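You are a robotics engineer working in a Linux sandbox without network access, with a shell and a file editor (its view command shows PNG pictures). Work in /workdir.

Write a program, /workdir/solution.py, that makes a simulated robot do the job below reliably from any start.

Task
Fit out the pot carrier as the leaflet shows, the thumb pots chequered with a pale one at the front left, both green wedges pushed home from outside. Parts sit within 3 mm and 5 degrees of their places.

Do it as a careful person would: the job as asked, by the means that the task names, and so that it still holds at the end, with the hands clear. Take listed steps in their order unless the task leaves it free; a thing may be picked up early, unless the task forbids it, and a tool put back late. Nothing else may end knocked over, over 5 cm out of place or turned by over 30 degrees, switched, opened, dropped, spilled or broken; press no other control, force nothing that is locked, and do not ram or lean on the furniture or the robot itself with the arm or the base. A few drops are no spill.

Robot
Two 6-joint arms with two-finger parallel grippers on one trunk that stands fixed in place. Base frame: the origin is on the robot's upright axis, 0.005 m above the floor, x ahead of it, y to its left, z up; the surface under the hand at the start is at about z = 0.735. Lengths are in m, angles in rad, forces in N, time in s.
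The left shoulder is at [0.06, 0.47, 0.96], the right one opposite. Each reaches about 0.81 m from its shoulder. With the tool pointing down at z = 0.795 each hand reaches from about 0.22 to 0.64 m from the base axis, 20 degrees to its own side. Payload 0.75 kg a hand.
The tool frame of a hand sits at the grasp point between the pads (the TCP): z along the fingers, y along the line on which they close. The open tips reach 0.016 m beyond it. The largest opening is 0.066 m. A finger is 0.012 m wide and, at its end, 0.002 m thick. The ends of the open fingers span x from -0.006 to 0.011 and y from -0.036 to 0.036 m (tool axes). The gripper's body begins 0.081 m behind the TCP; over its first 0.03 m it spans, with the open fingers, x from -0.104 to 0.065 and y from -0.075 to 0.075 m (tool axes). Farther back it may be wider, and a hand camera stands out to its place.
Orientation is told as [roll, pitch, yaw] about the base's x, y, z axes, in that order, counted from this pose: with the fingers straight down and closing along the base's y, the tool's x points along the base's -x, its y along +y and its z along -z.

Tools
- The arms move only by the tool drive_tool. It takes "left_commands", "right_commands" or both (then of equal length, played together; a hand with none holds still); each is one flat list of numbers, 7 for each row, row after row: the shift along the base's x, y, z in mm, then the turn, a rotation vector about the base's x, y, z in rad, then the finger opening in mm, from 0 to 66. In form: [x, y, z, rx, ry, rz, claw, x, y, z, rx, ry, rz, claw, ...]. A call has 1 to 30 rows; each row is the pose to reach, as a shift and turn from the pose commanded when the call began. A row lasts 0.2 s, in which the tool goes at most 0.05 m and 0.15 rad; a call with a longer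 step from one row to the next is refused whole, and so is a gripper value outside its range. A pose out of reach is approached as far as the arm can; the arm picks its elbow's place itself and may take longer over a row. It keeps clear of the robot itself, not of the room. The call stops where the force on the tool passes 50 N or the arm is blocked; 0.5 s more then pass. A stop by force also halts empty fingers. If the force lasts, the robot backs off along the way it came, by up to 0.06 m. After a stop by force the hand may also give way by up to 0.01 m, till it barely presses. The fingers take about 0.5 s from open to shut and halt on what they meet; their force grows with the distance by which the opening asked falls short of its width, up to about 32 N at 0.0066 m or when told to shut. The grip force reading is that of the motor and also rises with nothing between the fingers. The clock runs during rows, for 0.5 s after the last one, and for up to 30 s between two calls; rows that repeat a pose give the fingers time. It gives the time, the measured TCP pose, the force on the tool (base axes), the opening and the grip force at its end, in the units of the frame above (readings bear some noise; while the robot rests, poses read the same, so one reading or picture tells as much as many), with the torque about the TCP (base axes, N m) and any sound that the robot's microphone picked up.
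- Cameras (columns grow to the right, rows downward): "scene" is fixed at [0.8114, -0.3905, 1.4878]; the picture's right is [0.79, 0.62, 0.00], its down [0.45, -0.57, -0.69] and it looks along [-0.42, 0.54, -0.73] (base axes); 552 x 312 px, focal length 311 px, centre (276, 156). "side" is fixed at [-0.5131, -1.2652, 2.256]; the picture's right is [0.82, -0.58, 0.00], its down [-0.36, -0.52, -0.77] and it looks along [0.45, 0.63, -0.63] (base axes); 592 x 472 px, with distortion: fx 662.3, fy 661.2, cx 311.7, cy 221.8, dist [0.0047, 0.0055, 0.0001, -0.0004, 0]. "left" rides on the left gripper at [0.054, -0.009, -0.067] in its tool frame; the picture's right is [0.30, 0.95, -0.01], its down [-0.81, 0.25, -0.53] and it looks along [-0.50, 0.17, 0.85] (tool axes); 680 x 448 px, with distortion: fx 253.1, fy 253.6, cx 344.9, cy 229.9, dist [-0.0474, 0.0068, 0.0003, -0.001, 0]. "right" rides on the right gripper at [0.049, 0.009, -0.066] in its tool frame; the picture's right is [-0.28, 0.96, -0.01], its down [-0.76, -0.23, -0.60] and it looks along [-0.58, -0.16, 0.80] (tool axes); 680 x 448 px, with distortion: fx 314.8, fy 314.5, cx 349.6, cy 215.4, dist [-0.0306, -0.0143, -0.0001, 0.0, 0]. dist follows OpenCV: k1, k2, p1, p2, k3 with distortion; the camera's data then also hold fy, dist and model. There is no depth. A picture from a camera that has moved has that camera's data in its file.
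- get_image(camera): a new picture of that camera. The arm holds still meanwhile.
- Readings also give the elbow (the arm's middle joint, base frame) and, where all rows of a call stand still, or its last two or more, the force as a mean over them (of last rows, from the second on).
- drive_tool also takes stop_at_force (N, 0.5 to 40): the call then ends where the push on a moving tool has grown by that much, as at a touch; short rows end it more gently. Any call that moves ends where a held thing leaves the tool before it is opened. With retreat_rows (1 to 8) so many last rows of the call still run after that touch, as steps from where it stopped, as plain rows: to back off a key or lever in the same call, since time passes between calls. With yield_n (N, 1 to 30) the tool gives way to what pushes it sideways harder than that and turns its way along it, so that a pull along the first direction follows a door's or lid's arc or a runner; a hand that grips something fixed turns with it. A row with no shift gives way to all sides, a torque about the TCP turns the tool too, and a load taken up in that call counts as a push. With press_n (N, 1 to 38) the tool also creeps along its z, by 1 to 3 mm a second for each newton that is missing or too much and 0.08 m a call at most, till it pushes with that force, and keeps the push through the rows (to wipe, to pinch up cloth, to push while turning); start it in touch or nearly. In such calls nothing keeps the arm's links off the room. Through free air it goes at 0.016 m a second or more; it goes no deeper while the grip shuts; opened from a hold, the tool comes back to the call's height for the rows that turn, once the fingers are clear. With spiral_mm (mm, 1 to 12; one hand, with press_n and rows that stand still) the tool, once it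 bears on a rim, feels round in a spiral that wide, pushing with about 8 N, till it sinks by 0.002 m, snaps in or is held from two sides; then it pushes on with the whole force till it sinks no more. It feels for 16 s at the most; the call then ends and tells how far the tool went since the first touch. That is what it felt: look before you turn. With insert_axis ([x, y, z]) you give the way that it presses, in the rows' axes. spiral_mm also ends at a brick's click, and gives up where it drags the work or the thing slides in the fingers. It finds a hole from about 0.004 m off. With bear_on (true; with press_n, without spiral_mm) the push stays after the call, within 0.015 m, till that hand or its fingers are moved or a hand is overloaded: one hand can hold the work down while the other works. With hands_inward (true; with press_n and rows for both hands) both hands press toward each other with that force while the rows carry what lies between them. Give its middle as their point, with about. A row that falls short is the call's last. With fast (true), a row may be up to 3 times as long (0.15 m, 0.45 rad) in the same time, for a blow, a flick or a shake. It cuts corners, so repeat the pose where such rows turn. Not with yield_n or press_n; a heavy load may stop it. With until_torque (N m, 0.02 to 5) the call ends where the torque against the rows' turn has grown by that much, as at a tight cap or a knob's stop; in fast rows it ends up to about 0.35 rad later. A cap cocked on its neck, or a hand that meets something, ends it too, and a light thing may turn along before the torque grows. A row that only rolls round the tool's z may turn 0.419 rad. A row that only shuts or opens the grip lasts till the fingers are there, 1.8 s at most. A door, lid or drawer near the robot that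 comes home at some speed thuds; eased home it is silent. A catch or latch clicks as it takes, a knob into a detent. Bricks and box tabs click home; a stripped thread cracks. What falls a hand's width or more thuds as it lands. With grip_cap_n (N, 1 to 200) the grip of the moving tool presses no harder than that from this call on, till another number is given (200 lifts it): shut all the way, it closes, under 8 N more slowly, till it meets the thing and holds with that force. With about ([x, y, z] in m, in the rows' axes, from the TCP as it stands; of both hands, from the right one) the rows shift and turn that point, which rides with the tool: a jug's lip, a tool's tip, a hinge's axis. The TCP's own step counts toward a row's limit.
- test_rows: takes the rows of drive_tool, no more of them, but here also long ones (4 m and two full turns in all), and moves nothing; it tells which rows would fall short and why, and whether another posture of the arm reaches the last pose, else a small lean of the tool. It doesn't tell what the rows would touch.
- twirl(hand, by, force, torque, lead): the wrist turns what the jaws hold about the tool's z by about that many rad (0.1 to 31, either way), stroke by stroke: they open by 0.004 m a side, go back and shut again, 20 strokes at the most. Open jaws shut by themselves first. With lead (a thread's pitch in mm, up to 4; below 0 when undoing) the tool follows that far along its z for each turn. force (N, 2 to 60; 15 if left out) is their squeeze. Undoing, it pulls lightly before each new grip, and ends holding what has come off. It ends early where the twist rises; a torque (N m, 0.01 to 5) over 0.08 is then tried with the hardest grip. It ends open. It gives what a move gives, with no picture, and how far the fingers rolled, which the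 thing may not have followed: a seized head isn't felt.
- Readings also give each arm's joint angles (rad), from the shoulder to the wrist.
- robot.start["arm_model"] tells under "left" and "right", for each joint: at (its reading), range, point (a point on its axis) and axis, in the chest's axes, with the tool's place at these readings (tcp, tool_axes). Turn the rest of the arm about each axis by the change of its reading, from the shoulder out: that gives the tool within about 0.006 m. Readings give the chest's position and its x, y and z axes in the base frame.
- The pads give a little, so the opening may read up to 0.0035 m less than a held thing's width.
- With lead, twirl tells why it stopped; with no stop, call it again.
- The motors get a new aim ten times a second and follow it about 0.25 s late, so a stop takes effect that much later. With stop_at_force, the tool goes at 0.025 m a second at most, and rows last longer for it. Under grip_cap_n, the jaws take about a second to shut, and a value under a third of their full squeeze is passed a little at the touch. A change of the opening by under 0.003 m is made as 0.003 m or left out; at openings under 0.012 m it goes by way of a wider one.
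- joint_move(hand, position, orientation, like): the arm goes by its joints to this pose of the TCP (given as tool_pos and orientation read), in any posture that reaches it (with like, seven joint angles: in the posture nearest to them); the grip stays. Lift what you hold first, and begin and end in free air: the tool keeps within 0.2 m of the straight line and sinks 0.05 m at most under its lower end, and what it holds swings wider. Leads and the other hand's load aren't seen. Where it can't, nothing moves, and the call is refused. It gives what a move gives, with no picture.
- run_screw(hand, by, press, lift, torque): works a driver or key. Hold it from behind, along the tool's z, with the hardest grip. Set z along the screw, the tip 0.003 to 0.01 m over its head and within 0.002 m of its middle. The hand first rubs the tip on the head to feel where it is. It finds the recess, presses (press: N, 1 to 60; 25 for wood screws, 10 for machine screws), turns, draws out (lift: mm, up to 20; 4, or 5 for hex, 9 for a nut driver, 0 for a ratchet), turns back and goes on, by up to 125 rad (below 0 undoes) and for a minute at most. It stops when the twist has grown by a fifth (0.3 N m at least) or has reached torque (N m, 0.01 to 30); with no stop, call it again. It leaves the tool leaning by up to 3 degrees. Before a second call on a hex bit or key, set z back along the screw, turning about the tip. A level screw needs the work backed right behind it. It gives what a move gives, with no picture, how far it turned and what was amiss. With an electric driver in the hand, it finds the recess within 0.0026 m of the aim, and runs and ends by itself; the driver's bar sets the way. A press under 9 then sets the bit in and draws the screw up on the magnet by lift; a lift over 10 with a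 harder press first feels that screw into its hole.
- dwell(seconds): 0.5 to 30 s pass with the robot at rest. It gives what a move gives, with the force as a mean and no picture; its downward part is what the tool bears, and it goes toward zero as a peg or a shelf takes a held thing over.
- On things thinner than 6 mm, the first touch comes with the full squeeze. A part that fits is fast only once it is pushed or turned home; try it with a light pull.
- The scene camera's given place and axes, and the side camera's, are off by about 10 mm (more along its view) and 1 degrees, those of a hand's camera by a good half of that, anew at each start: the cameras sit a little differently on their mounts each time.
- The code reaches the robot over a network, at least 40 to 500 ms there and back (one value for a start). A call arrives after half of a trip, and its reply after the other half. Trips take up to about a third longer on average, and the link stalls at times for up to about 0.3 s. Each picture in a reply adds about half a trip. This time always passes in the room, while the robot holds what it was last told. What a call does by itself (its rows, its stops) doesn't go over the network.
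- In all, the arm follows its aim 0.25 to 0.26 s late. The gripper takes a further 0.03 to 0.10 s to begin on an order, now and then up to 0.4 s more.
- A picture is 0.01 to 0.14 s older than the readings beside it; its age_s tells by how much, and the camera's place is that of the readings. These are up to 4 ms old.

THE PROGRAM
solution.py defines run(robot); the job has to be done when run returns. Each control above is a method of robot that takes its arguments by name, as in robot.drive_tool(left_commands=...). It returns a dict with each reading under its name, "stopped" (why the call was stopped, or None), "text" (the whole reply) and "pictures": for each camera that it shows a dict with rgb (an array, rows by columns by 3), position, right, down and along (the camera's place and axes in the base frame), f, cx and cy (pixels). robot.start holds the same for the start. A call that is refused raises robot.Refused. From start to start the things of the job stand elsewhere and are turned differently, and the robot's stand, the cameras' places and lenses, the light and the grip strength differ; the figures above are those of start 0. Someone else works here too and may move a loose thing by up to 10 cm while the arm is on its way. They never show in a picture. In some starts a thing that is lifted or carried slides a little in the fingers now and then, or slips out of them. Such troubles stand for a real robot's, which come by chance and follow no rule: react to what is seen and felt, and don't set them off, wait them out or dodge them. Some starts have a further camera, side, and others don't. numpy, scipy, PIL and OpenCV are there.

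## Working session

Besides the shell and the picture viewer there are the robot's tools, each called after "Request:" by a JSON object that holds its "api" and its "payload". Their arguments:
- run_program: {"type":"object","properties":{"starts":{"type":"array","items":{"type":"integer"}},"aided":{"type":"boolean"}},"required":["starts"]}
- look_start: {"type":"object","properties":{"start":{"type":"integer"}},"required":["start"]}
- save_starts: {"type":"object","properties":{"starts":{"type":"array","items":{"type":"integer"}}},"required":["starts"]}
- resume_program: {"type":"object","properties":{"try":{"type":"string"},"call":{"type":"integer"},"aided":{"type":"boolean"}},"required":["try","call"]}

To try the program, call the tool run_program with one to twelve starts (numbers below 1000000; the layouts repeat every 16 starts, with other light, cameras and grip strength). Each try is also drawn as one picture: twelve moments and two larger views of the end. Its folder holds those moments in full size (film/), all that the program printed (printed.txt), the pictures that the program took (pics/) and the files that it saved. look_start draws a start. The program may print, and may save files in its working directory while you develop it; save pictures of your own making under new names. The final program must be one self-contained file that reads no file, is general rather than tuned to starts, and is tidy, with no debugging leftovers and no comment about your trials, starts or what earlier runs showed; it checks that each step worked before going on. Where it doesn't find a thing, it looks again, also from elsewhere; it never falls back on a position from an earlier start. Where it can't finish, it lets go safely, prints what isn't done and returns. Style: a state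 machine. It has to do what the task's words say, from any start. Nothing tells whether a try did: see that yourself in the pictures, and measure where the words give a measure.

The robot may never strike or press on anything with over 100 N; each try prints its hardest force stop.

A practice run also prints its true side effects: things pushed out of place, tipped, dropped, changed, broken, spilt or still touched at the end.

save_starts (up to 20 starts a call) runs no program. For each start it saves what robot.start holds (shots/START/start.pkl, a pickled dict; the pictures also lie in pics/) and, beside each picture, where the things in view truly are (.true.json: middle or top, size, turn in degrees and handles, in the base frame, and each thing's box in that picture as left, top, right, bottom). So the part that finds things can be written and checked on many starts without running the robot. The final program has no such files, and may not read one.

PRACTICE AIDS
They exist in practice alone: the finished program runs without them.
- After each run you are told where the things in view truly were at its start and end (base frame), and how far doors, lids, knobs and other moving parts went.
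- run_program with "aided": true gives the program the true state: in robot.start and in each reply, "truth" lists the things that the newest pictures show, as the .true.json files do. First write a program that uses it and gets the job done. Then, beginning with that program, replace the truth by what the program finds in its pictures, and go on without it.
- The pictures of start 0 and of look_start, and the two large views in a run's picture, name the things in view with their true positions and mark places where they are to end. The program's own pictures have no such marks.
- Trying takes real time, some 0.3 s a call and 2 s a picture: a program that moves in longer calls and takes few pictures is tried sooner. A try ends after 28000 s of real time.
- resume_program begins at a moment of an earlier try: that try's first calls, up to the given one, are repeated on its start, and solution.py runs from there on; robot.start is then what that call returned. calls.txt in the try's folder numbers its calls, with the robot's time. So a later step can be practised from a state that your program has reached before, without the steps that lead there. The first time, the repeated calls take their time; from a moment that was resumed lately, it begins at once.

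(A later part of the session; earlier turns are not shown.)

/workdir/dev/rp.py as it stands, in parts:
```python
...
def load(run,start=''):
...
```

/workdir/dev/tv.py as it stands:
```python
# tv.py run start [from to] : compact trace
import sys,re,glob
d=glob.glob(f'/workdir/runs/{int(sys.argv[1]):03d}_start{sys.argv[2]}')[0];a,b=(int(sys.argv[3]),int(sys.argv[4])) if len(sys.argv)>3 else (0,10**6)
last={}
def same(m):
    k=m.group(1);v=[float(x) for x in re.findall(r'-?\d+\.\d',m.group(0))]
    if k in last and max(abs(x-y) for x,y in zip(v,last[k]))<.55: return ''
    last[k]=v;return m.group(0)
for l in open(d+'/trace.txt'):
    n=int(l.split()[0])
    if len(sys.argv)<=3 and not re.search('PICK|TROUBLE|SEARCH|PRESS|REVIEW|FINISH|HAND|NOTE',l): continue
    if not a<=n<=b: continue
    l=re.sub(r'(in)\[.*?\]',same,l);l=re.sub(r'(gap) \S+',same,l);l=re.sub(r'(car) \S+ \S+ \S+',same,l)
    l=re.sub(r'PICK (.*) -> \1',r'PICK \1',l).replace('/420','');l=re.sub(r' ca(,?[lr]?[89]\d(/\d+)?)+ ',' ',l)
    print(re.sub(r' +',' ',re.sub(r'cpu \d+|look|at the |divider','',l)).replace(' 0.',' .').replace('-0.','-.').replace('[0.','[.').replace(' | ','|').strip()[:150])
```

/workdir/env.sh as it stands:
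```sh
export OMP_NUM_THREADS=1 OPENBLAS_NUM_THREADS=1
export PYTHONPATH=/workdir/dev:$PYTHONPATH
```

View /workdir/runs/018_start40/film.png

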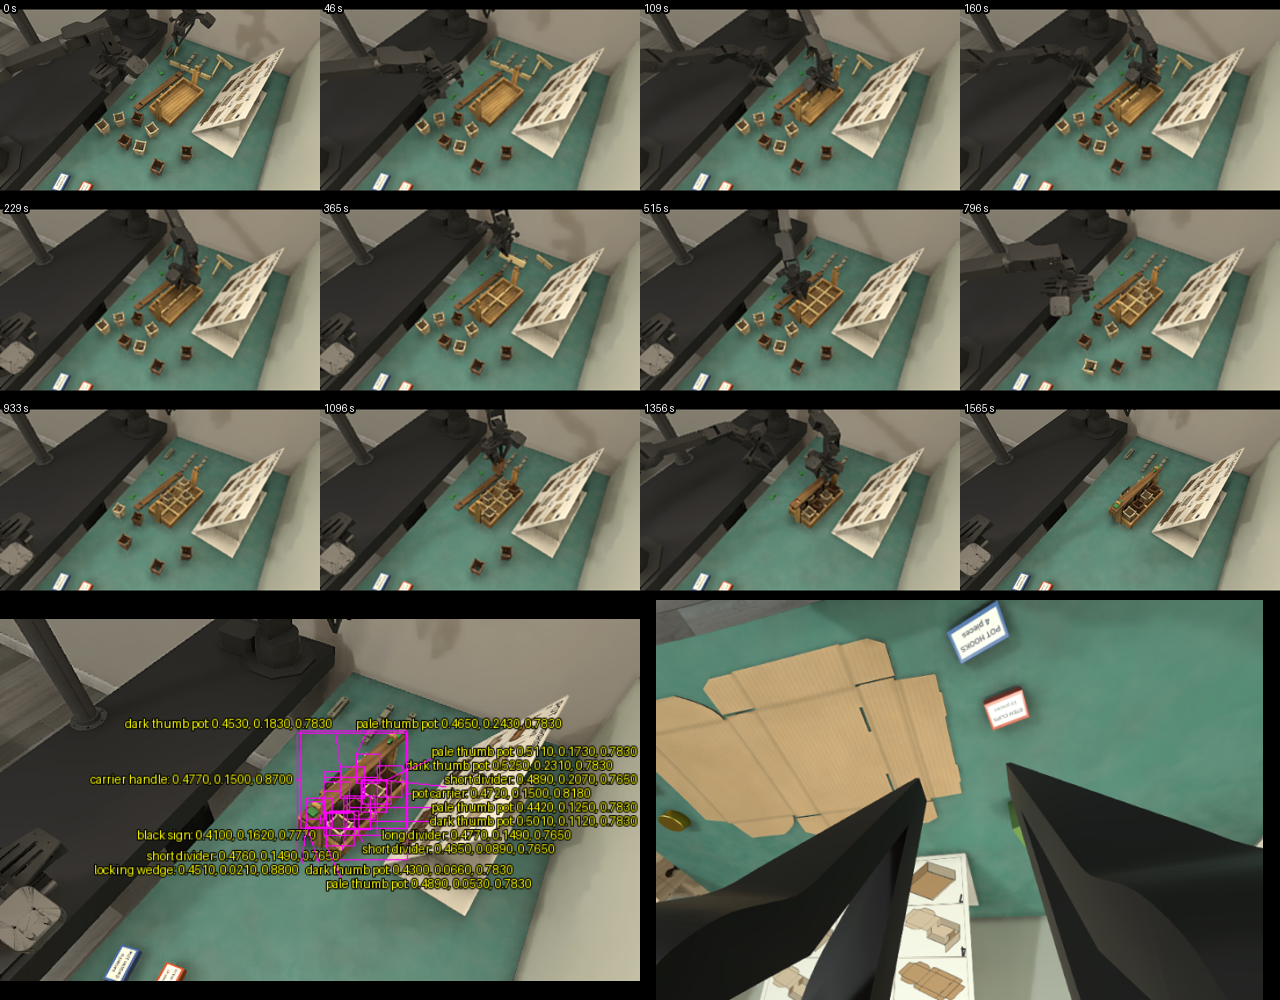

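```bash
cd /workdir && . env.sh; cp solution.py dev/sol_018.py; python3 dev/tv.py 18 41; ls runs/018_start41 | head -80 | tr '\n' ' '
```

```text
22 PICK long left at [.636 .46 .739] x 19 tilt 20 slack 0 open 33
64 PICK middle short left at [.432 .478 .739] x 24 tilt 10 slack 0 open 33
171 PICK left short left at [.605 .261 .74 ] x 24 tilt 20 slack 0 open 33
213 PICK right short left at [.515 .43 .74 ] x -24 tilt 30 slack 0 open 33
259 PICK sign left at [.336 .433 .744] x 0 tilt 0 slack 0 open 30
338 PICK pale pot 1 front left at [ .341 -.113 .74 ] x 0 tilt 20 slack 0 open 64
367 PICK pale pot 2 back -> table right at [ .401 -.169 .74 ] x 0 tilt 0 slack 0 open 63
395 PICK pale pot 2 back left at [ .319 -.08 .74 ] x 0 tilt 20 slack 0 open 63
433 NOTE closer pale pot 2 back [.5 1.9 .0|-.2 .0 -.2]
438 PICK pale pot 2 back left at [.537 .13 .747] x 0 tilt 20 slack 0 open 63
470 NOTE closer pale pot 2 back [1.1 1.7 .2|-.1 .0 -.5]
475 PICK pale pot 2 back left at [.537 .13 .747] x 0 tilt 20 slack 0 open 63
505 NOTE closer pale pot 2 back [2.2 1.4 .2|-.1 -.2 .3]
510 PICK pale pot 2 back left at [.537 .129 .747] x 0 tilt 20 slack 0 open 63
534 NOTE closer pale pot 2 back [1.4 2.0 .1|-.2 -.0 -.1]
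539 PICK pale pot 2 back left at [.537 .13 .747] x 0 tilt 20 slack 0 open 63
571 NOTE closer pale pot 2 back [1.9 1.1 .1|-.3 -.1 -.2]
576 NOTE skip pale pot 2 back
576 PICK pale pot 3 front left at [.536 .129 .747] x 0 tilt 20 slack 0 open 63
615 NOTE closer pale pot 3 front [.5 1.8 -.2|.0 .5 -.4]
620 PICK pale pot 3 front left at [.482 .071 .747] x 0 tilt 30 slack 0 open 63
652 NOTE closer pale pot 3 front [2.9 -.9 -.4|.2 .0 .1]
657 PICK pale pot 3 front left at [.479 .069 .747] x 0 tilt 30 slack 0 open 63
688 NOTE closer pale pot 3 front [1.7 1.8 .4|.1 -.1 -.2]
693 PICK pale pot 3 front left at [.481 .07 .748] x 0 tilt 30 slack 0 open 63
713 NOTE closer pale pot 3 front [1.3 -2.1 -.4|-.0 -.2 -3.6]
718 PICK pale pot 3 front left at [.477 .07 .747] x 0 tilt 30 slack 0 open 63
743 NOTE closer pale pot 3 front [1.2 1.3 .4|-.0 -.1 -.1]
748 PICK pale pot 4 back -> table right at [ .63 -.127 .74 ] x 0 tilt 40 slack 0 open 64
774 PICK pale pot 4 back left at [ .322 -.119 .74 ] x 0 tilt 30 slack 0 open 65
788 NOTE aside
799 PICK pale pot 4 back left at [ .321 -.119 .741] x 0 tilt 30 slack 0 open 65
809 NOTE aside
825 PICK pale pot 4 back left at [ .32 -.12 .741] x 0 tilt 30 slack 0 open 65
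855 PICK dark pot 1 back left at [.307 .015 .74 ] x 0 tilt 20 slack 0 open 65
884 PICK dark pot 2 front left at [ .412 -.077 .74 ] x 0 tilt 30 slack 0 open 64
919 PICK dark pot 3 back -> table right at [ .51 -.14 .74] x 0 tilt 10 slack 0 open 64
944 PICK dark pot 3 back left at [ .378 -.082 .74 ] x 0 tilt 30 slack 0 open 64
974 PICK dark pot 4 front -> table right at [ .639 -.007 .74 ] x 0 tilt 50 slack -20 open 65
997 PICK dark pot 4 front left at [ .34 -.08 .74] x 0 tilt 20 slack 0 open 65
1037 REVIEW
1042 PICK handle left at [.399 .155 .74 ] x 0 tilt 10 slack 0 open 42
1080 SEARCH
1103 SEARCH
1125 SEARCH
1148 PICK left wedge left at [.298 .093 .74 ] x -15 tilt 0 slack 0 open 44
1193 PICK right wedge -> table left at [.339 .284 .74 ] x -15 tilt 10 slack 0 open 44
1216 PICK right wedge right at [.32 .081 .74 ] x -15 tilt 30 slack 0 open 44
1261 REVIEW
1266 FINISH
calls.txt film film.png log.pkl pics printed.txt scene0022.pkl scene0064.pkl scene0171.pkl scene0213.pkl scene0259.pkl scene0338.pkl scene0367.pkl scene0395.pkl scene0438.pkl scene0475.pkl scene0510.pkl scene0539.pkl scene0576.pkl scene0620.pkl scene0657.pkl scene0693.pkl scene0718.pkl scene0748.pkl scene0774.pkl scene0799.pkl scene0825.pkl scene0855.pkl scene0884.pkl scene0919.pkl scene0944.pkl scene0974.pkl scene0997.pkl scene1037.pkl scene1042.pkl scene1080.pkl scene1103.pkl scene1125.pkl scene1148.pkl scene1193.pkl scene1216.pkl scene1261.pkl scene1266.pkl snaps.pkl solution.py trace.txt 
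```

```bash
cd /workdir && . env.sh && python3 dev/tv.py 18 41 405 575; cat dev/rel.py dev/rp.py
```

```text
405 l po79 [-199.7 223.4 30.8|-.3 -.4 88.5] in[.2 .0 .8|.1 .7 -.8] gap 36.3
405 CARRY
407 l po75 [-1.8 5.1 174.5|1.3 .2 .5] car 507.7 101.0 -87.8
409 l po75 [-.2 -.2 49.6|.4 .0 .2]
409 SET_DOWN
412 l po74 [.2 .9 5.5|-.2 .1 -.4]
414 l po77 [1.6 1.4 .3|-.3 -.2 -.5]
420 l po75 [-.2 -.2 5.2|-.3 .1 -.0]
422 l po76 [1.7 1.0 .3|-.1 -.4 -.1] in[.3 -.0 .6|.7 1.2 -.9]
428 l po73 [.4 1.2 6.5|-.0 -.2 -.2]
430 l po75 [1.1 .8 .1|-.1 -.4 -.3]
430 RELEASE
432 CHECK
433 l po88 [.5 1.9 .0|-.2 .0 -.2]
433 NOTE closer pale pot 2 back [.5 1.9 .0|-.2 .0 -.2]
436 l po90/380 [.5 1.9 -.0|-.1 .0 -.3]
438 l po89/410 [.4 1.9 -.1|-.1 .1 -.4]
438 CHOOSE
438 PICK pale pot 2 back left at [.537 .13 .747] x 0 tilt 20 slack 0 open 63
440 l po88 tool[-46.1 -1.9 -127.9|-.0 -1.0 .4]
441 GRIP
442 l po84 tool[-11.6 1.5 -27.8|-.3 -.1 -.1]
444 l po76 tool[1.4 1.4 2.2|-.4 -.1 .0]
446 l po78 tool[.1 -.8 .3|.1 -.1 .3]
447 LIFT
448 l po77 [1.3 1.4 -.1|-1.2 -.1 -.9] in[-.0 .1 -.3|.1 1.2 .2]
448 ENTER
453 l po75 [-.6 .9 33.8|-.0 .1 -.0]
455 l po74 [-1.4 -.9 30.7|-.3 .5 -.1]
461 l po74 [1.3 .7 33.4|.1 .0 -.3]
463 l po72 [2.0 .5 24.8|.0 -.1 -.5]
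463 FEED
465 l po73 [1.2 .7 9.2|.1 .0 -.1]
467 l po76 [1.6 .6 .1|.0 -.0 -.1]
467 RELEASE
469 CHECK
470 l po86 [1.1 1.7 .2|-.1 .0 -.5]
470 NOTE closer pale pot 2 back [1.1 1.7 .2|-.1 .0 -.5]
473 l po91/376 [1.0 1.7 .1|-.1 -.0 -.5]
475 l po89/412 [1.0 1.7 .0|-.1 .0 -.6]
475 CHOOSE
475 PICK pale pot 2 back left at [.537 .13 .747] x 0 tilt 20 slack 0 open 63
477 l po90 tool[-45.7 .7 -125.9|-.3 -.8 .3]
478 GRIP
479 l po86 tool[-9.7 1.3 -30.0|-.2 -.4 -.1]
481 l po77 tool[1.8 .4 3.3|-.4 .1 .2]
483 l po77 tool[-.4 .3 .3|-.0 .1 .0]
484 LIFT
485 l po78 [1.1 1.1 .7|-.0 -.2 -.9] in[.5 -.1 -.7|.3 -.2 .1]
485 ENTER
491 l po74 [2.5 2.4 34.9|.5 -.2 .1]
494 l po74 [.0 .6 33.8|-.2 .1 -.1]
496 l po73 [1.3 1.6 26.0|.1 -.3 -.0]
496 FEED
498 l po74 [2.2 1.0 11.3|.4 -.6 -.1]
500 l po78 [2.4 1.6 1.1|.7 -.7 .0]
502 l po77 [2.1 .9 .9|.4 -.5 .0]
502 RELEASE
504 CHECK
505 l po88 [2.2 1.4 .2|-.1 -.2 .3]
505 NOTE closer pale pot 2 back [2.2 1.4 .2|-.1 -.2 .3]
508 l po91/381 [2.1 1.5 .1|-.1 -.1 .3]
510 l po90/382 [2.1 1.4 .1|-.1 -.1 .2]
510 CHOOSE
510 PICK pale pot 2 back left at [.537 .129 .747] x 0 tilt 20 slack 0 open 63
512 l po89 tool[-42.6 -4.0 -126.3|.1 -.2 .4]
513 GRIP
514 l po84 tool[-10.9 3.1 -28.5|-.1 -.3 .3]
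516 l po81 tool[-7.0 -.1 -20.5|-.1 .1 .0]
518 l po76 tool[-.7 -1.1 1.3|-.1 .0 -.1]
519 LIFT
520 l po76 [3.1 .9 -.0|-.8 -.4 .0] in[.7 -.0 -1.8|.7 .8 .3]
520 ENTER
525 l po73 [.3 .5 33.5|.0 .3 .1]
527 l po73 [1.2 1.3 24.9|.1 .1 -.1]
527 FEED
529 l po72 [1.4 1.0 8.9|.1 .0 -.0]
531 l po74 [1.8 1.3 -.0|.1 -.2 -.1]
531 RELEASE
533 CHECK
534 l po87 [1.4 2.0 .1|-.2 -.0 -.1]
534 NOTE closer pale pot 2 back [1.4 2.0 .1|-.2 -.0 -.1]
537 l po91/380 [1.3 2.0 .0|-.2 -.1 -.2]
539 l po88/416 [1.3 2.0 -.0|-.2 -.0 -.2]
539 CHOOSE
539 PICK pale pot 2 back left at [.537 .13 .747] x 0 tilt 20 slack 0 open 63
541 l po89 tool[-47.2 -1.4 -129.0|.0 -.9 .4]
542 GRIP
543 l po85 tool[-9.2 -.4 -25.8|-.5 -.2 -.1]
545 l po75 tool[2.0 1.6 1.7|-.3 .3 .3]
547 l po74 tool[1.8 1.1 1.8|-.1 .2 .1]
549 l po76 tool[2.1 1.5 1.9|-.2 .3 .1]
551 l po75 tool[.3 .9 .7|-.1 .1 .1]
552 LIFT
553 l po75 [1.2 2.6 .6|-1.2 -.9 -.1] in[-.4 -.1 -.1|.9 1.2 -.5] car 507.1 101.3 -87.7
553 ENTER
559 l po76 [.8 .3 34.7|.4 -.1 .2]
562 l po77 [-.6 .5 34.0|.1 .1 -.5]
564 l po74 [.3 .5 25.0|.0 -.1 -.6]
564 FEED
566 l po72 [1.3 -.2 9.7|.0 .0 .1]
568 l po74 [2.3 .3 .1|.1 -.1 -.2]
568 RELEASE
570 CHECK
571 l po88 [1.9 1.1 .1|-.3 -.1 -.2]
571 NOTE closer pale pot 2 back [1.9 1.1 .1|-.3 -.1 -.2]
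574 l po91/381 [1.9 1.1 .1|-.2 -.0 -.2]
# rel.py kind runs.. : error before and after release
import sys,re,glob
sys.path.insert(0,'/workdir/dev')
import rp,numpy as np
for d in sorted(sum([glob.glob(f'/workdir/runs/{int(r):03d}_start*') for r in sys.argv[2:]],[])):
    L=open(d+'/trace.txt').read().split('\n');p=None
    if len(L)<50: continue
    G=rp.load(int(d.split('/')[-1][:3]),d.split('start')[1])
    for i,l in enumerate(L):
        if ' PICK ' in l: p=l
        if ' RELEASE' in l and sys.argv[1] in p and '-> table' not in p:
            g=lambda x:re.search(r' \[(.*?) \|.* (\S+?)\] ',re.sub(r'in\[.*','',x)+' ').groups()
            b=[x for x in L[i-3:i] if ' look ' in x];a=[x for x in L[i:i+6] if ' look ' in x];n=int(l.split()[0]);h=re.search(r'(left|right) at',p).group(1)
            if not a or not b: continue
            E=[e for e in G if e['call']=='drive_tool' and n-3<=e['n']<=n+3][-4:];P=np.array([e[h+'_tool_pos'] for e in E])*1000
            print(d[-2:],n,h[0],re.search(r'tilt \d+',p).group(0)[5:],'/'.join(g(b[-1])),'->','/'.join(g(a[0])),'unload',(P[1]-P[0]).round(1),'open',(P[2]-P[1]).round(1))
import pickle,glob,cv2,os
def load(run,start=''):
    d=glob.glob(f'/workdir/runs/{int(run):03d}_start{start if start!="" else "*"}')[0];f=open(d+'/log.pkl','rb');L=[]
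    while True:
        try: L.append(pickle.load(f))
        except Exception: break
    fs=sorted(glob.glob(d+'/pics/*.png'),key=lambda f:int(os.path.basename(f).split('_')[0]))
    L[0]['files']={c:f'{d}/pics/000_{c}.png' for c in L[0]['pictures']};fs=[f for f in fs if not os.path.basename(f).startswith('000_')]
    for e,f in zip([e for e in L if e['call']=='get_image'],fs): e['files']={e['kw']['camera']:f}
    L[0]['start']=int(d.split('start')[-1].split('_')[0]);L[0]['dir']=d
    return L
def full(e):
    return {**e,'pictures':{c:{**p,'rgb':cv2.imread(e['files'][c])[:,:,::-1].copy()} for c,p in e['pictures'].items()}}
```

```bash
cd /workdir && . env.sh && for s in 40 42 43 45 46 47 49; do echo "== $s"; python3 dev/tv.py 18 $s | grep -v PICK | tr '\n' ';'; echo; done; python3 dev/rel.py pot 18 | head -100
```

```text
== 40
69 TROUBLE the long has slid in the fingers;455 TROUBLE the pot has moved;462 TROUBLE the pot is no longer where it was;463 SEARCH;757 REVIEW;920 REVIEW;925 FINISH;
== 42
205 TROUBLE the short won't go in;455 TROUBLE the pot has moved;578 NOTE aside;751 REVIEW;892 TROUBLE the wedge has slid in the fingers;925 NOTE closer right wedge [.7 -.8 1.4|.1 -.3 .3];930 REVIEW;935 FINISH;
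== 43
220 NOTE closer right short [-.1 1.7 -.5|4.2 -.0 .0];295 NOTE closer pale pot 1 front [.7 -2.0 .7|.1 -.1 -.0];373 NOTE closer pale pot 2 back [-.4 -2.1 .3|.8 -.2 -.1];400 NOTE closer pale pot 2 back [-1.7 -.4 -.5|-.3 -.1 .1];637 REVIEW;788 TROUBLE the wedge won't go in;822 REVIEW;827 FINISH;
== 45
392 NOTE closer pale pot 2 back [.5 -1.7 -.1|1.0 .1 -.0];507 TROUBLE the pot has moved;514 TROUBLE the pot is no longer where it was;515 SEARCH;675 REVIEW;812 REVIEW;817 FINISH;
== 46
139 TROUBLE the short has moved;148 TROUBLE the short has moved;191 NOTE closer left short [-1.5 .6 -.3|-.1 -.1 .1];263 NOTE closer right short [-1.6 -.8 -.1|-1.2 -.1 -.0];367 NOTE closer pale pot 2 back [.8 1.5 .1|.2 .0 -1.0];510 NOTE closer dark pot 2 front [-1.4 -.9 -.7|.4 -.1 .2];564 TROUBLE the fingers don't get round the pot;601 REVIEW;657 TROUBLE the left arm has no free way;779 TROUBLE the wedge won't go in;844 TROUBLE the wedge won't go in;848 NOTE aside;909 REVIEW;914 FINISH;
== 47
243 TROUBLE the sign has moved;671 NOTE closer dark pot 4 front [-1.1 1.8 .2|-.9 .2 -.2];700 REVIEW;782 NOTE closer left wedge [-1.5 -.4 .5|.2 .2 .9];799 NOTE aside;860 REVIEW;865 NOTE closer left wedge [-3.0 -.5 .2|.4 -.2 .9];887 REVIEW;892 FINISH;
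== 49
227 TROUBLE the sign has moved;521 NOTE closer pale pot 4 back [1.6 .9 -.2|.2 .3 -.6];776 REVIEW;957 NOTE closer right wedge [-1.7 .3 .4|-.9 -1.1 -.4];982 REVIEW;987 FINISH;
40 412 l 20 1.1 0.3 -0.0/-0.1 -> 1.1 0.1 -0.2/0.0 unload [ 0.2 -0.7 -6.8] open [-0.2 -0.2 -1.2]
40 446 l 20 -0.4 -0.7 0.1/0.1 -> -0.4 -0.8 0.0/-0.0 unload [-0.2  0.7 -5.8] open [-1.5 -0.5 -3.7]
40 520 l 10 -0.2 -0.6 0.0/-0.4 -> -0.1 -1.2 -0.3/-0.0 unload [-0.3 -0.3 -6.2] open [ 0.   0.  -0.2]
40 576 l 20 0.4 -0.0 -0.1/0.1 -> 1.1 0.5 -0.4/-0.0 unload [-0.2 -0.2 -7.7] open [ 0.8 -0.9 -0.8]
40 626 l 20 0.5 0.9 0.1/-0.1 -> 0.2 0.9 -0.1/-0.2 unload [ 0.1 -0.4 -5.7] open [-0.4 -0.2 -1.2]
40 656 l 10 -1.2 0.2 0.5/0.0 -> -1.4 -0.4 -0.1/0.3 unload [ 0.7 -1.  -6.5] open [-0.7  0.3 -2.1]
40 707 l 10 -0.6 -0.6 -0.3/0.2 -> -1.1 -1.1 -0.5/-0.2 unload [-0.1  0.4 -5.7] open [ 0.4 -0.4  0.1]
40 754 l 20 -0.0 -1.0 -0.0/0.2 -> -0.2 -1.1 -0.2/0.1 unload [ 0.2 -0.1 -6.1] open [-0.8  0.4 -2.6]
41 364 l 20 0.7 1.0 0.3/-0.4 -> 0.8 1.0 0.0/-0.7 unload [ 0.9 -0.8 -6. ] open [-1.1  0.4 -4.3]
41 430 l 20 1.1 0.8 0.1/-0.3 -> 0.5 1.9 0.0/-0.2 unload [-0.1 -0.3 -6.3] open [-0.3  0.7 -2.5]
41 467 l 20 1.6 0.6 0.1/-0.1 -> 1.1 1.7 0.2/-0.5 unload [ 0.   0.  -9.1] open [-0.5  0.7 -2.6]
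41 502 l 20 2.1 0.9 0.9/0.0 -> 2.2 1.4 0.2/0.3 unload [-0.8  0.2 -0.4] open [-1.2  1.3 -2.4]
41 531 l 20 1.8 1.3 -0.0/-0.1 -> 1.4 2.0 0.1/-0.1 unload [-0.1 -0.5 -8.8] open [-1.2  1.1 -1.9]
41 568 l 20 2.3 0.3 0.1/-0.2 -> 1.9 1.1 0.1/-0.2 unload [ 0.7 -0.5 -9.6] open [-1.5  0.8 -2.8]
41 612 l 20 0.9 1.0 -0.5/-0.4 -> 0.5 1.8 -0.2/-0.4 unload [-0.1 -1.  -6.9] open [ 0.4 -1.1 -1. ]
41 649 l 30 2.8 -0.9 -0.1/-0.2 -> 2.9 -0.9 -0.4/0.1 unload [  0.2  -1.  -11.1] open [ 0.5  0.3 -0.4]
41 685 l 30 1.8 0.8 0.3/-0.1 -> 1.7 1.8 0.4/-0.2 unload [-0.2  0.5  0.1] open [-1.4  1.3 -2.3]
41 710 l 30 1.2 -0.5 -0.5/-0.2 -> 1.3 -2.1 -0.4/-3.6 unload [ 0.1 -0.1 -9.9] open [-0.4  0.3 -1.2]
41 740 l 30 1.4 0.3 0.3/0.1 -> 1.2 1.3 0.4/-0.1 unload [ 0.6 -0.3 -7.6] open [-0.2  0.9 -1.2]
41 796 l 30 -0.4 -1.2 0.7/-0.3 -> -0.3 -1.7 0.6/-0.7 unload [-0.3 -0.3 -4.4] open [ 0.   1.2 -1.9]
41 822 l 30 0.2 0.4 0.5/-0.1 -> 0.5 -0.2 0.5/-0.2 unload [ 0.  -1.4 -1.7] open [ 0.8  0.4 -0.9]
41 852 l 30 -0.7 0.1 0.1/-0.1 -> -0.2 -0.2 0.2/-0.1 unload [-0.1  0.1 -3.9] open [-0.4 -0.7 -0.6]
41 881 l 20 0.5 1.0 0.1/-0.1 -> 0.7 0.9 -0.1/-0.3 unload [ 0.4 -0.5 -6.1] open [-1.8  1.5 -5.2]
41 916 l 30 -1.0 -0.5 0.4/-0.3 -> -0.6 -1.2 0.1/0.1 unload [ 0.5 -0.4 -4.3] open [ 0.4  0.2 -2.1]
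41 971 l 30 -0.4 -0.4 0.2/-0.5 -> 0.8 0.8 -0.0/-0.8 unload [ 0.  -0.5 -4.7] open [-0.7  0.5 -1.9]
41 1034 l 20 -1.3 0.4 -0.2/0.3 -> -0.4 1.1 0.0/0.3 unload [-0.1 -0.7 -4. ] open [-0.6  0.3 -2.3]
42 424 l 20 -0.0 0.3 0.0/0.0 -> -0.0 -0.8 0.5/0.3 unload [-0.1 -0.1 -4.3] open [-0.2 -0.4 -0.7]
42 481 l 0 0.4 -0.0 -0.2/-0.1 -> 0.5 0.6 -0.2/-0.0 unload [ 0.4 -0.2 -6.1] open [-0.7  0.4  0.1]
42 537 l 20 0.7 -0.7 0.5/0.1 -> 0.6 0.8 -0.0/0.3 unload [-0.3 -0.1 -4.3] open [-0.5  0.3 -1.7]
42 586 l 20 -0.3 0.5 0.4/-0.2 -> -0.2 0.7 0.1/-0.1 unload [ 0.4 -0.7 -2.3] open [ 0.  -0.3 -1.1]
42 609 l 20 0.5 -0.7 0.2/-0.2 -> 0.9 -0.6 -0.1/0.1 unload [-0.6 -0.1 -3.8] open [ 0.2  0.  -1.8]
42 642 l 20 1.2 0.2 0.1/-0.1 -> 0.6 0.2 -0.2/-0.2 unload [ 0.  -0.7 -4.1] open [ 0.1 -0.4 -0.9]
42 696 l 0 -0.3 0.2 0.2/0.1 -> 0.0 0.7 -0.4/-0.1 unload [-0.1 -0.1 -4.4] open [-0.3 -0.1 -0.6]
42 723 l 30 -0.7 -0.4 0.2/-0.2 -> -0.6 -0.8 -0.2/-0.1 unload [ 0.5 -0.5 -4.2] open [-0.4 -0.8 -0.1]
42 748 r 40 0.1 -0.3 0.1/0.2 -> 0.3 -0.5 0.6/-0.1 unload [ 0.6 -0.5 -3.6] open [-0.1  0.6 -0.8]
43 292 l 20 0.6 -0.2 0.2/-0.2 -> 0.7 -2.0 0.7/-0.0 unload [-0.3 -0.1 -5. ] open [0.9 0.5 0.3]
43 327 l 20 -1.3 0.3 -0.0/0.5 -> -1.3 0.1 -0.2/0.6 unload [  0.2  -0.3 -10.6] open [ 0.  -0.2 -0.9]
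43 370 l 20 -0.5 -0.6 0.9/-0.2 -> -0.4 -2.1 0.3/-0.1 unload [ 0.9 -0.8 -3.4] open [0. 0. 0.]
43 397 l 0 -1.2 -0.3 -0.2/-0.1 -> -1.7 -0.4 -0.5/0.1 unload [  0.7  -1.  -11.5] open [-0.3 -0.1 -1.4]
43 458 l 0 -0.3 -0.0 -0.0/0.3 -> -0.4 -0.4 0.1/0.1 unload [ 0.3 -0.4 -5.2] open [-0.1 -0.1  0. ]
43 511 l 20 -0.3 -1.0 0.2/0.2 -> -0.1 -1.3 0.1/0.2 unload [ 0.6 -0.6 -5. ] open [ 0.1 -0.2 -0.9]
43 540 l 30 -0.2 1.0 0.2/0.2 -> 0.2 0.5 0.4/0.5 unload [ 0.5  0.1 -5.9] open [ 0.  -0.1 -2.6]
43 564 l 0 -0.1 -0.2 -0.6/-0.0 -> -0.3 0.1 -0.2/-0.4 unload [ 0.4 -0.2 -4.8] open [-0.2 -0.1 -1.5]
43 590 l 0 0.1 -0.1 -0.7/-0.1 -> -0.0 -0.1 -0.6/-0.0 unload [ 0.7 -0.4 -5.5] open [-0.3  0.1 -0.7]
43 634 l 20 0.7 0.3 -0.2/0.1 -> 0.5 0.3 -0.2/-0.1 unload [-0.1  0.  -5.7] open [ 0.   0.1 -0.9]
45 362 l 10 0.8 -0.1 0.5/0.2 -> 1.0 0.2 -0.1/0.3 unload [-0.1 -1.2 -4.6] open [-1.1  0.9 -1.7]
45 389 l 20 0.1 -0.8 0.5/-0.2 -> 0.5 -1.7 -0.1/-0.0 unload [ 0.6 -0.5 -4.8] open [0.1 0.2 0. ]
45 444 l 20 0.5 0.0 -0.6/0.2 -> 0.2 0.0 -0.3/0.2 unload [ 0.3  0.2 -6.1] open [-0.2  0.  -0.6]
45 499 l 20 -0.6 -0.3 0.4/-0.0 -> -0.7 -0.9 0.0/0.1 unload [-0.3 -0.1 -5.6] open [ 0.4 -0.2  0. ]
45 545 l 20 0.1 0.5 -0.0/-0.5 -> -0.2 0.5 -0.2/-0.6 unload [ 0.3 -0.4 -6.8] open [ 0.  -0.1 -0.1]
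45 577 l 30 0.7 -0.6 0.1/-0.2 -> 0.5 -0.6 -0.4/-0.0 unload [-0.1 -0.7 -4.2] open [-0.4  0.  -1.3]
45 620 l 0 0.4 -0.5 -0.1/-0.1 -> -0.0 -0.5 -0.3/-0.7 unload [ 0.4 -0.5 -4.3] open [ 0.5 -1.2 -0.2]
45 672 l 20 0.3 0.4 -0.0/-0.0 -> 0.8 0.5 -0.8/0.3 unload [ 0.4 -0.4 -5. ] open [-0.6 -0.1 -1.4]
46 332 l 20 0.1 0.2 0.3/-0.2 -> 0.3 0.4 -0.1/0.1 unload [-0.7 -0.4 -4.2] open [-0.5 -0.4 -0.8]
46 364 l 20 0.3 1.0 0.5/-0.4 -> 0.8 1.5 0.1/-1.0 unload [ 1.4 -1.4 -2.8] open [-0.2 -0.9 -1.1]
46 401 l 40 -0.6 -0.3 0.3/-0.1 -> -0.8 -0.3 0.6/-0.1 unload [ 0.4 -0.3 -5.4] open [ 0.5 -1.3 -1. ]
46 453 l 20 0.3 0.5 0.3/0.3 -> 0.4 0.0 -0.0/-0.1 unload [ 0.2 -0.4 -4. ] open [ 0.1  0.1 -0.9]
46 479 l 20 -0.5 0.0 0.8/-0.2 -> -0.3 0.5 -0.1/-0.3 unload [ 0.3 -0.5 -3.3] open [-0.5 -0.6 -0.6]
46 507 l 0 -0.7 -0.2 0.3/-0.0 -> -1.4 -0.9 -0.7/0.2 unload [ 0.7 -0.4 -4.2] open [-0.2 -0.4 -1.1]
46 542 l 40 0.4 -0.3 -0.1/-0.1 -> 0.4 -0.0 -0.8/-0.2 unload [-0.1 -0.4 -4.9] open [-0.5  0.2 -1.6]
46 598 r 50 0.1 0.1 -0.6/-0.0 -> -0.1 0.2 -0.7/-0.0 unload [ 0.6  0.  -6.3] open [-0.3 -0.7 -3.3]
47 346 l 20 0.4 -0.6 0.3/-0.5 -> 0.5 -0.7 0.1/-0.6 unload [-0.7  0.2 -4.6] open [ 0.1  0.  -0.1]
47 395 l 10 0.5 0.3 0.6/-0.1 -> 0.8 0.7 0.0/-0.4 unload [-0.1 -0.2 -4.1] open [ 0.1 -0.2 -1.7]
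47 444 l 20 0.0 0.0 -0.4/-0.2 -> -0.2 -0.0 -0.4/-0.4 unload [-0.2 -0.9 -5.2] open [ 0.  -0.1 -0.7]
47 502 l 20 0.5 -0.4 0.2/0.1 -> 0.9 -0.5 -0.0/0.1 unload [-0.4 -0.5 -4.9] open [0. 0. 0.]
47 525 l 20 0.6 -0.3 -0.0/-0.4 -> 0.6 -0.2 -0.1/-0.6 unload [-0.3  0.1 -5.7] open [-0.4  0.2 -1.9]
47 577 l 0 -0.4 -0.9 -0.1/0.0 -> -0.6 -0.5 -0.2/-0.3 unload [ 0.8 -0.7 -4.6] open [ 0.   0.  -0.1]
47 629 l 10 -0.4 -0.7 0.6/-0.0 -> -0.4 -0.7 -0.1/-0.5 unload [ 0.3 -0.2 -4.4] open [-0.1 -0.6 -0.7]
47 668 r 30 -0.7 0.9 0.5/-0.1 -> -1.1 1.8 0.2/-0.2 unload [ 0.3  0.4 -5.9] open [ 0.4 -1.  -2.6]
47 697 l 20 0.3 0.3 -0.0/-0.3 -> 0.3 0.9 -0.3/-0.0 unload [-0.3  0.8 -9.4] open [-0.1  0.4 -1.3]
49 326 l 20 -0.3 -0.0 0.3/-0.1 -> -0.0 0.1 -0.0/-0.3 unload [ 0.6 -0.6 -6.6] open [ 1.  -1.  -0.6]
49 373 l 30 -0.5 -1.2 -0.6/-0.0 -> -0.6 -1.2 -0.4/-0.2 unload [ 0.6  0.  -6.7] open [ 0.   0.1 -0.1]
49 442 l 30 0.1 -0.9 -0.8/-0.1 -> -0.1 -0.5 -0.4/-0.1 unload [ 0.  -0.1 -6.1] open [ 1.2 -1.5  0.1]
49 518 l 30 0.6 0.3 0.4/0.1 -> 1.6 0.9 -0.2/-0.6 unload [-0.1 -0.3 -5.6] open [-0.4  0.1 -1.3]
49 556 l 30 0.1 0.1 -0.0/0.3 -> 0.6 0.7 -0.2/0.4 unload [-0.7  0.1 -1.4] open [-0.5 -0.1 -0.9]
49 584 l 20 -0.1 0.3 0.7/0.1 -> 0.3 0.0 -0.5/-0.8 unload [ 0.1 -0.1 -3. ] open [-0.8  0.  -1.8]
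49 612 l 10 1.1 0.3 0.6/0.1 -> 1.1 -0.4 -0.4/0.1 unload [ 0.8 -0.9 -3.6] open [-0.6 -0.2 -0.6]
49 681 l 20 -0.5 -0.3 0.7/0.2 -> -0.5 0.5 0.7/-0.2 unload [ 0.6 -0.7 -3.6] open [-0.4 -0.1 -2.4]
49 773 l 30 -0.8 0.3 0.3/-0.0 -> -0.4 -0.9 0.3/-0.1 unload [ 0.6 -1.  -4.1] open [-1.2  0.7 -4.6]
```

```bash
cd /workdir && . env.sh && cat dev/bias.py dev/rec.py; python3 - <<'E'
import rp
G=rp.load(18,47)
T=[e for e in G if e.get('truth')]
print(len(T)); import json
for t in T[-1]['truth']: print(json.dumps(t)[:330])
E
tail -3 runs/018_start47/calls.txt; ls runs/018_start47/film
```

```text
# bias.py run start : true minus estimated yaw / position of held parts (and carrier)
import sys,pickle
from rp import *
from lib import *
np.set_printoptions(precision=2,suppress=True,linewidth=200)
def snaps(d):
    f=open(d+'/snaps.pkl','rb');S=[]
    while True:
        try: S.append(pickle.load(f))
        except Exception: return S
NAMES={'carrier':'pot carrier','sign':'black sign','long divider':'long divider','short divider':'short divider','handle':'carrier handle'}
if __name__=='__main__':
  for st in sys.argv[2:]:
    L=load(sys.argv[1],st);R={}
    for s in snaps(L[0]['dir']):
        T=L[s['n']].get('truth',[])
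        car=[p for k,p,_ in s['bodies'] if k=='carrier']
        if not car: continue
        for k,p,_ in s['bodies']:
            if k not in NAMES: continue
            c=apply(p,SOLIDS[k].middle*s['scale']);rel=apply(inv(car[0]),p[:3,3])
            if k!='carrier' and (abs(rel[0])>.1 or abs(rel[1])>.08): continue
            tag=k if k=='carrier' else k+(' held' if .02<rel[2]<.06 else ' seated' if rel[2]<.012 else ' high')
            for t in T:
                if t['name']==NAMES[k] and np.linalg.norm(t['centre']-c)<.015:
                    R.setdefault(tag,[]).append([*(t['centre']-c)/MM,(t['yaw']-yaw_of(p)/DEG+45)%90-45])
    print(st)
    for k,v in sorted(R.items()): v=np.array(v);print('  %-22s'%k,len(v),v.mean(0),'yaw range %.2f..%.2f'%(v[:,3].max()-.5,v[:,3].min()+.5))


# ---- dev recorder
import pickle as _pk, time as _tm, traceback as _tb
np.set_printoptions(suppress=True, linewidth=200)
class _Rec:
    def __init__(s, robot):
        s.r = robot; s.start = robot.start; s.Refused = robot.Refused; s.f = open('log.pkl', 'wb'); s.n = 0; s.wall = 0
        s.put('start', {}, robot.start)
    def put(s, name, kw, r):
        e = {k: v for k, v in r.items() if k != 'pictures'}
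        e['pictures'] = {c: {k: v for k, v in p.items() if k != 'rgb'} for c, p in r.get('pictures', {}).items()}
        e.update(call=name, kw=kw, n=s.n); _pk.dump(e, s.f); s.f.flush()
    def __getattr__(s, name):
        def f(**kw):
            t = _tm.time(); s.n += 1; r = getattr(s.r, name)(**kw); s.wall += _tm.time() - t; s.put(name, kw, r); return r
        return f
_run = run
def run(robot):
    global REC
    REC = _Rec(robot); t = _tm.time()
    try: _run(REC)
    except Exception: print(_tb.format_exc()[-1500:])
    print('calls', REC.n, 'wall %.0f robot %.0f cpu %.0f' % (_tm.time() - t, REC.wall, _tm.process_time()))
894
{"name": "pot carrier", "centre": [0.45, 0.131, 0.816], "size": [0.259, 0.134, 0.145], "yaw": -93.0, "tilt": 0, "foot_top_z": [0.743, 0.888]}
{"name": "long divider", "centre": [0.454, 0.13, 0.764], "size": [0.229, 0.007, 0.028], "yaw": 87.0, "tilt": 0, "foot_top_z": [0.75, 0.778]}
{"name": "black sign", "centre": [0.388, 0.133, 0.776], "size": [0.056, 0.004, 0.052], "yaw": -93.0, "tilt": 0, "foot_top_z": [0.75, 0.802]}
{"name": "short divider", "centre": [0.451, 0.073, 0.764], "size": [0.114, 0.007, 0.028], "yaw": -3.0, "tilt": 0, "foot_top_z": [0.75, 0.778]}
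{"name": "short divider", "centre": [0.454, 0.13, 0.764], "size": [0.114, 0.007, 0.028], "yaw": -3.0, "tilt": 0, "foot_top_z": [0.75, 0.778]}
{"name": "short divider", "centre": [0.457, 0.188, 0.764], "size": [0.114, 0.007, 0.028], "yaw": -3.0, "tilt": 0, "foot_top_z": [0.75, 0.778]}
{"name": "pale thumb pot", "centre": [0.429, 0.218, 0.782], "size": [0.04, 0.041, 0.064], "yaw": 86.0, "tilt": 0, "foot_top_z": [0.75, 0.814]}
{"name": "dark thumb pot", "centre": [0.427, 0.16, 0.782], "size": [0.04, 0.041, 0.064], "yaw": -93.0, "tilt": 0, "foot_top_z": [0.75, 0.814]}
{"name": "dark thumb pot", "centre": [0.422, 0.046, 0.782], "size": [0.04, 0.041, 0.064], "yaw": 87.0, "tilt": 0, "foot_top_z": [0.75, 0.814]}
{"name": "pale thumb pot", "centre": [0.485, 0.157, 0.782], "size": [0.04, 0.041, 0.064], "yaw": 88.0, "tilt": 0, "foot_top_z": [0.75, 0.814]}
{"name": "pale thumb pot", "centre": [0.424, 0.103, 0.782], "size": [0.04, 0.041, 0.064], "yaw": -93.0, "tilt": 0, "foot_top_z": [0.75, 0.814]}
{"name": "dark thumb pot", "centre": [0.487, 0.215, 0.782], "size": [0.04, 0.041, 0.064], "yaw": 87.0, "tilt": 0, "foot_top_z": [0.75, 0.814]}
{"name": "dark thumb pot", "centre": [0.482, 0.1, 0.782], "size": [0.04, 0.041, 0.064], "yaw": -94.0, "tilt": 0, "foot_top_z": [0.75, 0.814]}
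{"name": "pale thumb pot", "centre": [0.478, 0.042, 0.782], "size": [0.04, 0.041, 0.064], "yaw": -93.0, "tilt": 0, "foot_top_z": [0.75, 0.814]}
{"name": "carrier handle", "centre": [0.454, 0.131, 0.865], "size": [0.312, 0.032, 0.011], "yaw": -93.0, "tilt": 0, "foot_top_z": [0.859, 0.87]}
{"name": "locking wedge", "centre": [0.46, 0.255, 0.874], "size": [0.04, 0.019, 0.008], "yaw": -93.0, "tilt": 0, "foot_top_z": [0.87, 0.878]}
891 1384.6 s drive_tool
892 1384.7 s get_image
893 1390.2 s drive_tool
00_0s.png
01_40s.png
02_97s.png
03_148s.png
04_218s.png
05_306s.png
06_479s.png
07_667s.png
08_878s.png
09_1038s.png
10_1219s.png
11_1390s.png
```

```bash
cd /workdir && . env.sh && python3 dev/tv.py 18 47 755 892
```

```text
758 l wel90/261,r71/87 [-45.0 -.4 14.3|-.1 2.3 -.1] in[.7 .0 .8|.4 -.2 -.2] gap 17.4 car 459.3 131.0 -93.4
758 ENTER
762 l wel93/261,r83/45 [-29.6 .1 1.7|.1 2.3 .0]
762 FEED
765 l wel95/211,r72/50 [-18.3 -.6 .8|-.2 1.6 .2]
768 l wel90/172,r80/69 [-2.6 -.6 .5|-.2 .4 .0]
771 l wel88/178,r86/65 [-1.6 -.1 1.0|-.0 .5 .3]
774 moved we [ .3 .3 -.3] [ .8 -2.4 .5]
774 l wer91/65,l85/161 [-1.8 -.5 .1|.6 -.2 .4] in[.6 .1 1.1|-.2 -.5 -.4]
777 l wel82/175,r86/63 [-1.3 -.4 .3|-.1 .4 .9]
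777 RELEASE
780 CHECK
782 l wel93/238,r86/79 [-1.5 -.4 .5|.2 .2 .9]
782 NOTE closer left wedge [-1.5 -.4 .5|.2 .2 .9]
785 l we90/225 [-1.6 -.5 .4|.2 -.1 1.0]
787 l we92/236 [-1.6 -.5 .3|.2 -.2 .9]
787 CHOOSE
787 PICK right wedge right at [.269 .087 .742] x -15 tilt 10 slack 0 open 44
790 r we97/175 tool[-27.3 4.4 -163.9|-.1 1.0 .2]
791 GRIP
792 r we89/258 tool[-1.5 -.2 -28.3|.2 .3 -.5]
794 r we87/266 tool[2.4 .6 1.1|-.1 .4 -.3]
796 r we85/269 tool[.0 .9 .3|-.2 .1 -.3]
797 LIFT
799 r we88/227 [70.4 188.2 -88.3|-.5 -2.0 -24.5] in[.4 -.0 .3|.5 -1.5 .0]
799 CARRY
799 NOTE aside
801 moved we [-1.9 -. 1.9] [-.8 3.5 -.6]
801 r we84/209 [-2.0 -2.9 180.4|.4 4.0 -.9] in[1.3 .2 -2.7|1.4 2.0 .5]
801 CARRY
803 r lo!66/43 we85/231 [-1.9 -.4 183.3|-.4 .2 -.1]
805 moved we [ .5 -.2 -1.4] [-1.9 1.2 -.6]
805 r we79/237 [-.3 2.9 19.9|-1.7 1.0 -.6] in[.9 .4 -1.6|3.5 3.2 .7]
805 SET_DOWN
808 r we62/252 [.5 -1.1 4.2|-.1 -.1 .1]
810 r we69/251 [.4 -1.6 1.3|-.3 -.2 .1]
812 r we66/253 [1.1 -.4 5.3|-.2 -.2 .0]
814 r we64/253 [.7 -1.1 1.1|-.3 -.2 -.0]
814 RELEASE
816 CHECK
817 r we89/280 [.4 -.9 .8|-.4 -.7 1.6]
817 CHOOSE
817 PICK right wedge right at [.28 .001 .743] x -15 tilt 30 slack 0 open 44
820 r we!68/34 we72/47 tool[-88.7 -1.8 -154.4|.3 .9 .4]
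821 GRIP
822 r we87/276 tool[-15.1 3.0 -27.9|.1 .4 .5]
824 r we87/270 tool[-12.2 2.5 -21.1|-.0 .2 -.0]
826 r we85/256 tool[-12.1 1.3 -20.8|.1 .2 -.2]
828 r we90/229 tool[-.8 1.2 -.5|-.2 .1 -.2]
829 LIFT
831 r we89/173 [-15.2 173.2 -88.1|.3 -.1 49.7] in[-.0 .0 .2|.0 .9 .6]
831 CARRY
833 r we94/178 [-41.8 -2.5 52.1|.3 .5 .2]
837 r wer96/178,l86/132 [-44.0 .9 16.7|-.4 2.0 .3]
837 ENTER
843 r wer96/180,l93/83 [-28.7 -.5 2.9|-.1 2.1 -.1] in[.2 .0 -.4|-.0 1.0 .6]
846 r wer94/182,l92/83 [-29.5 -.1 2.2|.1 1.9 -.2]
846 FEED
849 r wer96/183,l87/81 [-19.9 -.7 .7|.2 1.9 -.2]
852 moved we [ . -.3 -. ] [-.9 -.7 -.2]
852 r wel88/84,r94/126 [-6.0 -.9 .4|.3 .1 -.7]
855 r wer89/118,l86/98 [-.3 -.9 .4|.0 .3 -.4] car 460.0 130.6 -93.2
855 RELEASE
858 CHECK
860 r wer98/189,l90/102 [-.6 -.4 .1|-.1 -.7 .2]
860 CHOOSE
860 REVIEW
863 l ha90 po92/348 po93/75 po86/224 po91/111 po93/268 po91/319 po97/44 po89/89 si95/192 we84/249 we76/113 [-.6 -.3 .1|.0 -.7 .2]
865 l ha96 po87/282 po91/155 po84/323 po89/130 po91/277 po89/284 po93/178 po91/136 si98/130 we88/159 [-.7 -.3 .0|-.2 -.6 .1]
865 NOTE closer left wedge [-3.0 -.5 .2|.4 -.2 .9]
867 l we87/246
869 l we86/193
869 CHOOSE
869 PICK left wedge left at [.466 .257 .869] x -15 tilt 10 slack 0 open 44
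871 l we89/219 tool[-9.0 -.0 -51.3|-.0 -.0 .0]
872 GRIP
873 l we95/228 tool[-4.7 -1.1 -30.6|.2 .1 .4]
875 l we94/215 tool[.4 -.5 .2|.2 .0 .4]
876 LIFT
879 l wel90/136,r85/88 [-1.6 -.6 .3|.2 .1 1.9] in[-1.2 -.0 -.3|-.4 .2 -1.2]
879 FEED
882 l wel93/137,r83/81 [-.2 .2 .4|-.1 .1 .1]
882 RELEASE
885 CHECK
887 l wel96/232,r84/80 [-.4 .1 .4|.5 -.1 .1]
887 CHOOSE
887 REVIEW
890 l ha94 po85/291 po90/159 po86/331 po90/167 po89/285 po87/292 po91/184 po90/140 si98/131 we87/154 [-.4 .1 .4|.5 -.1 .1]
892 l ha94 po89/346 po88/73 po86/214 po93/118 po93/252 po91/308 po94/33 po92/103 si88/195 we90/220 we82/115 [-.5 .0 .5|.5 .1 .1]
892 CHOOSE
892 FINISH
```

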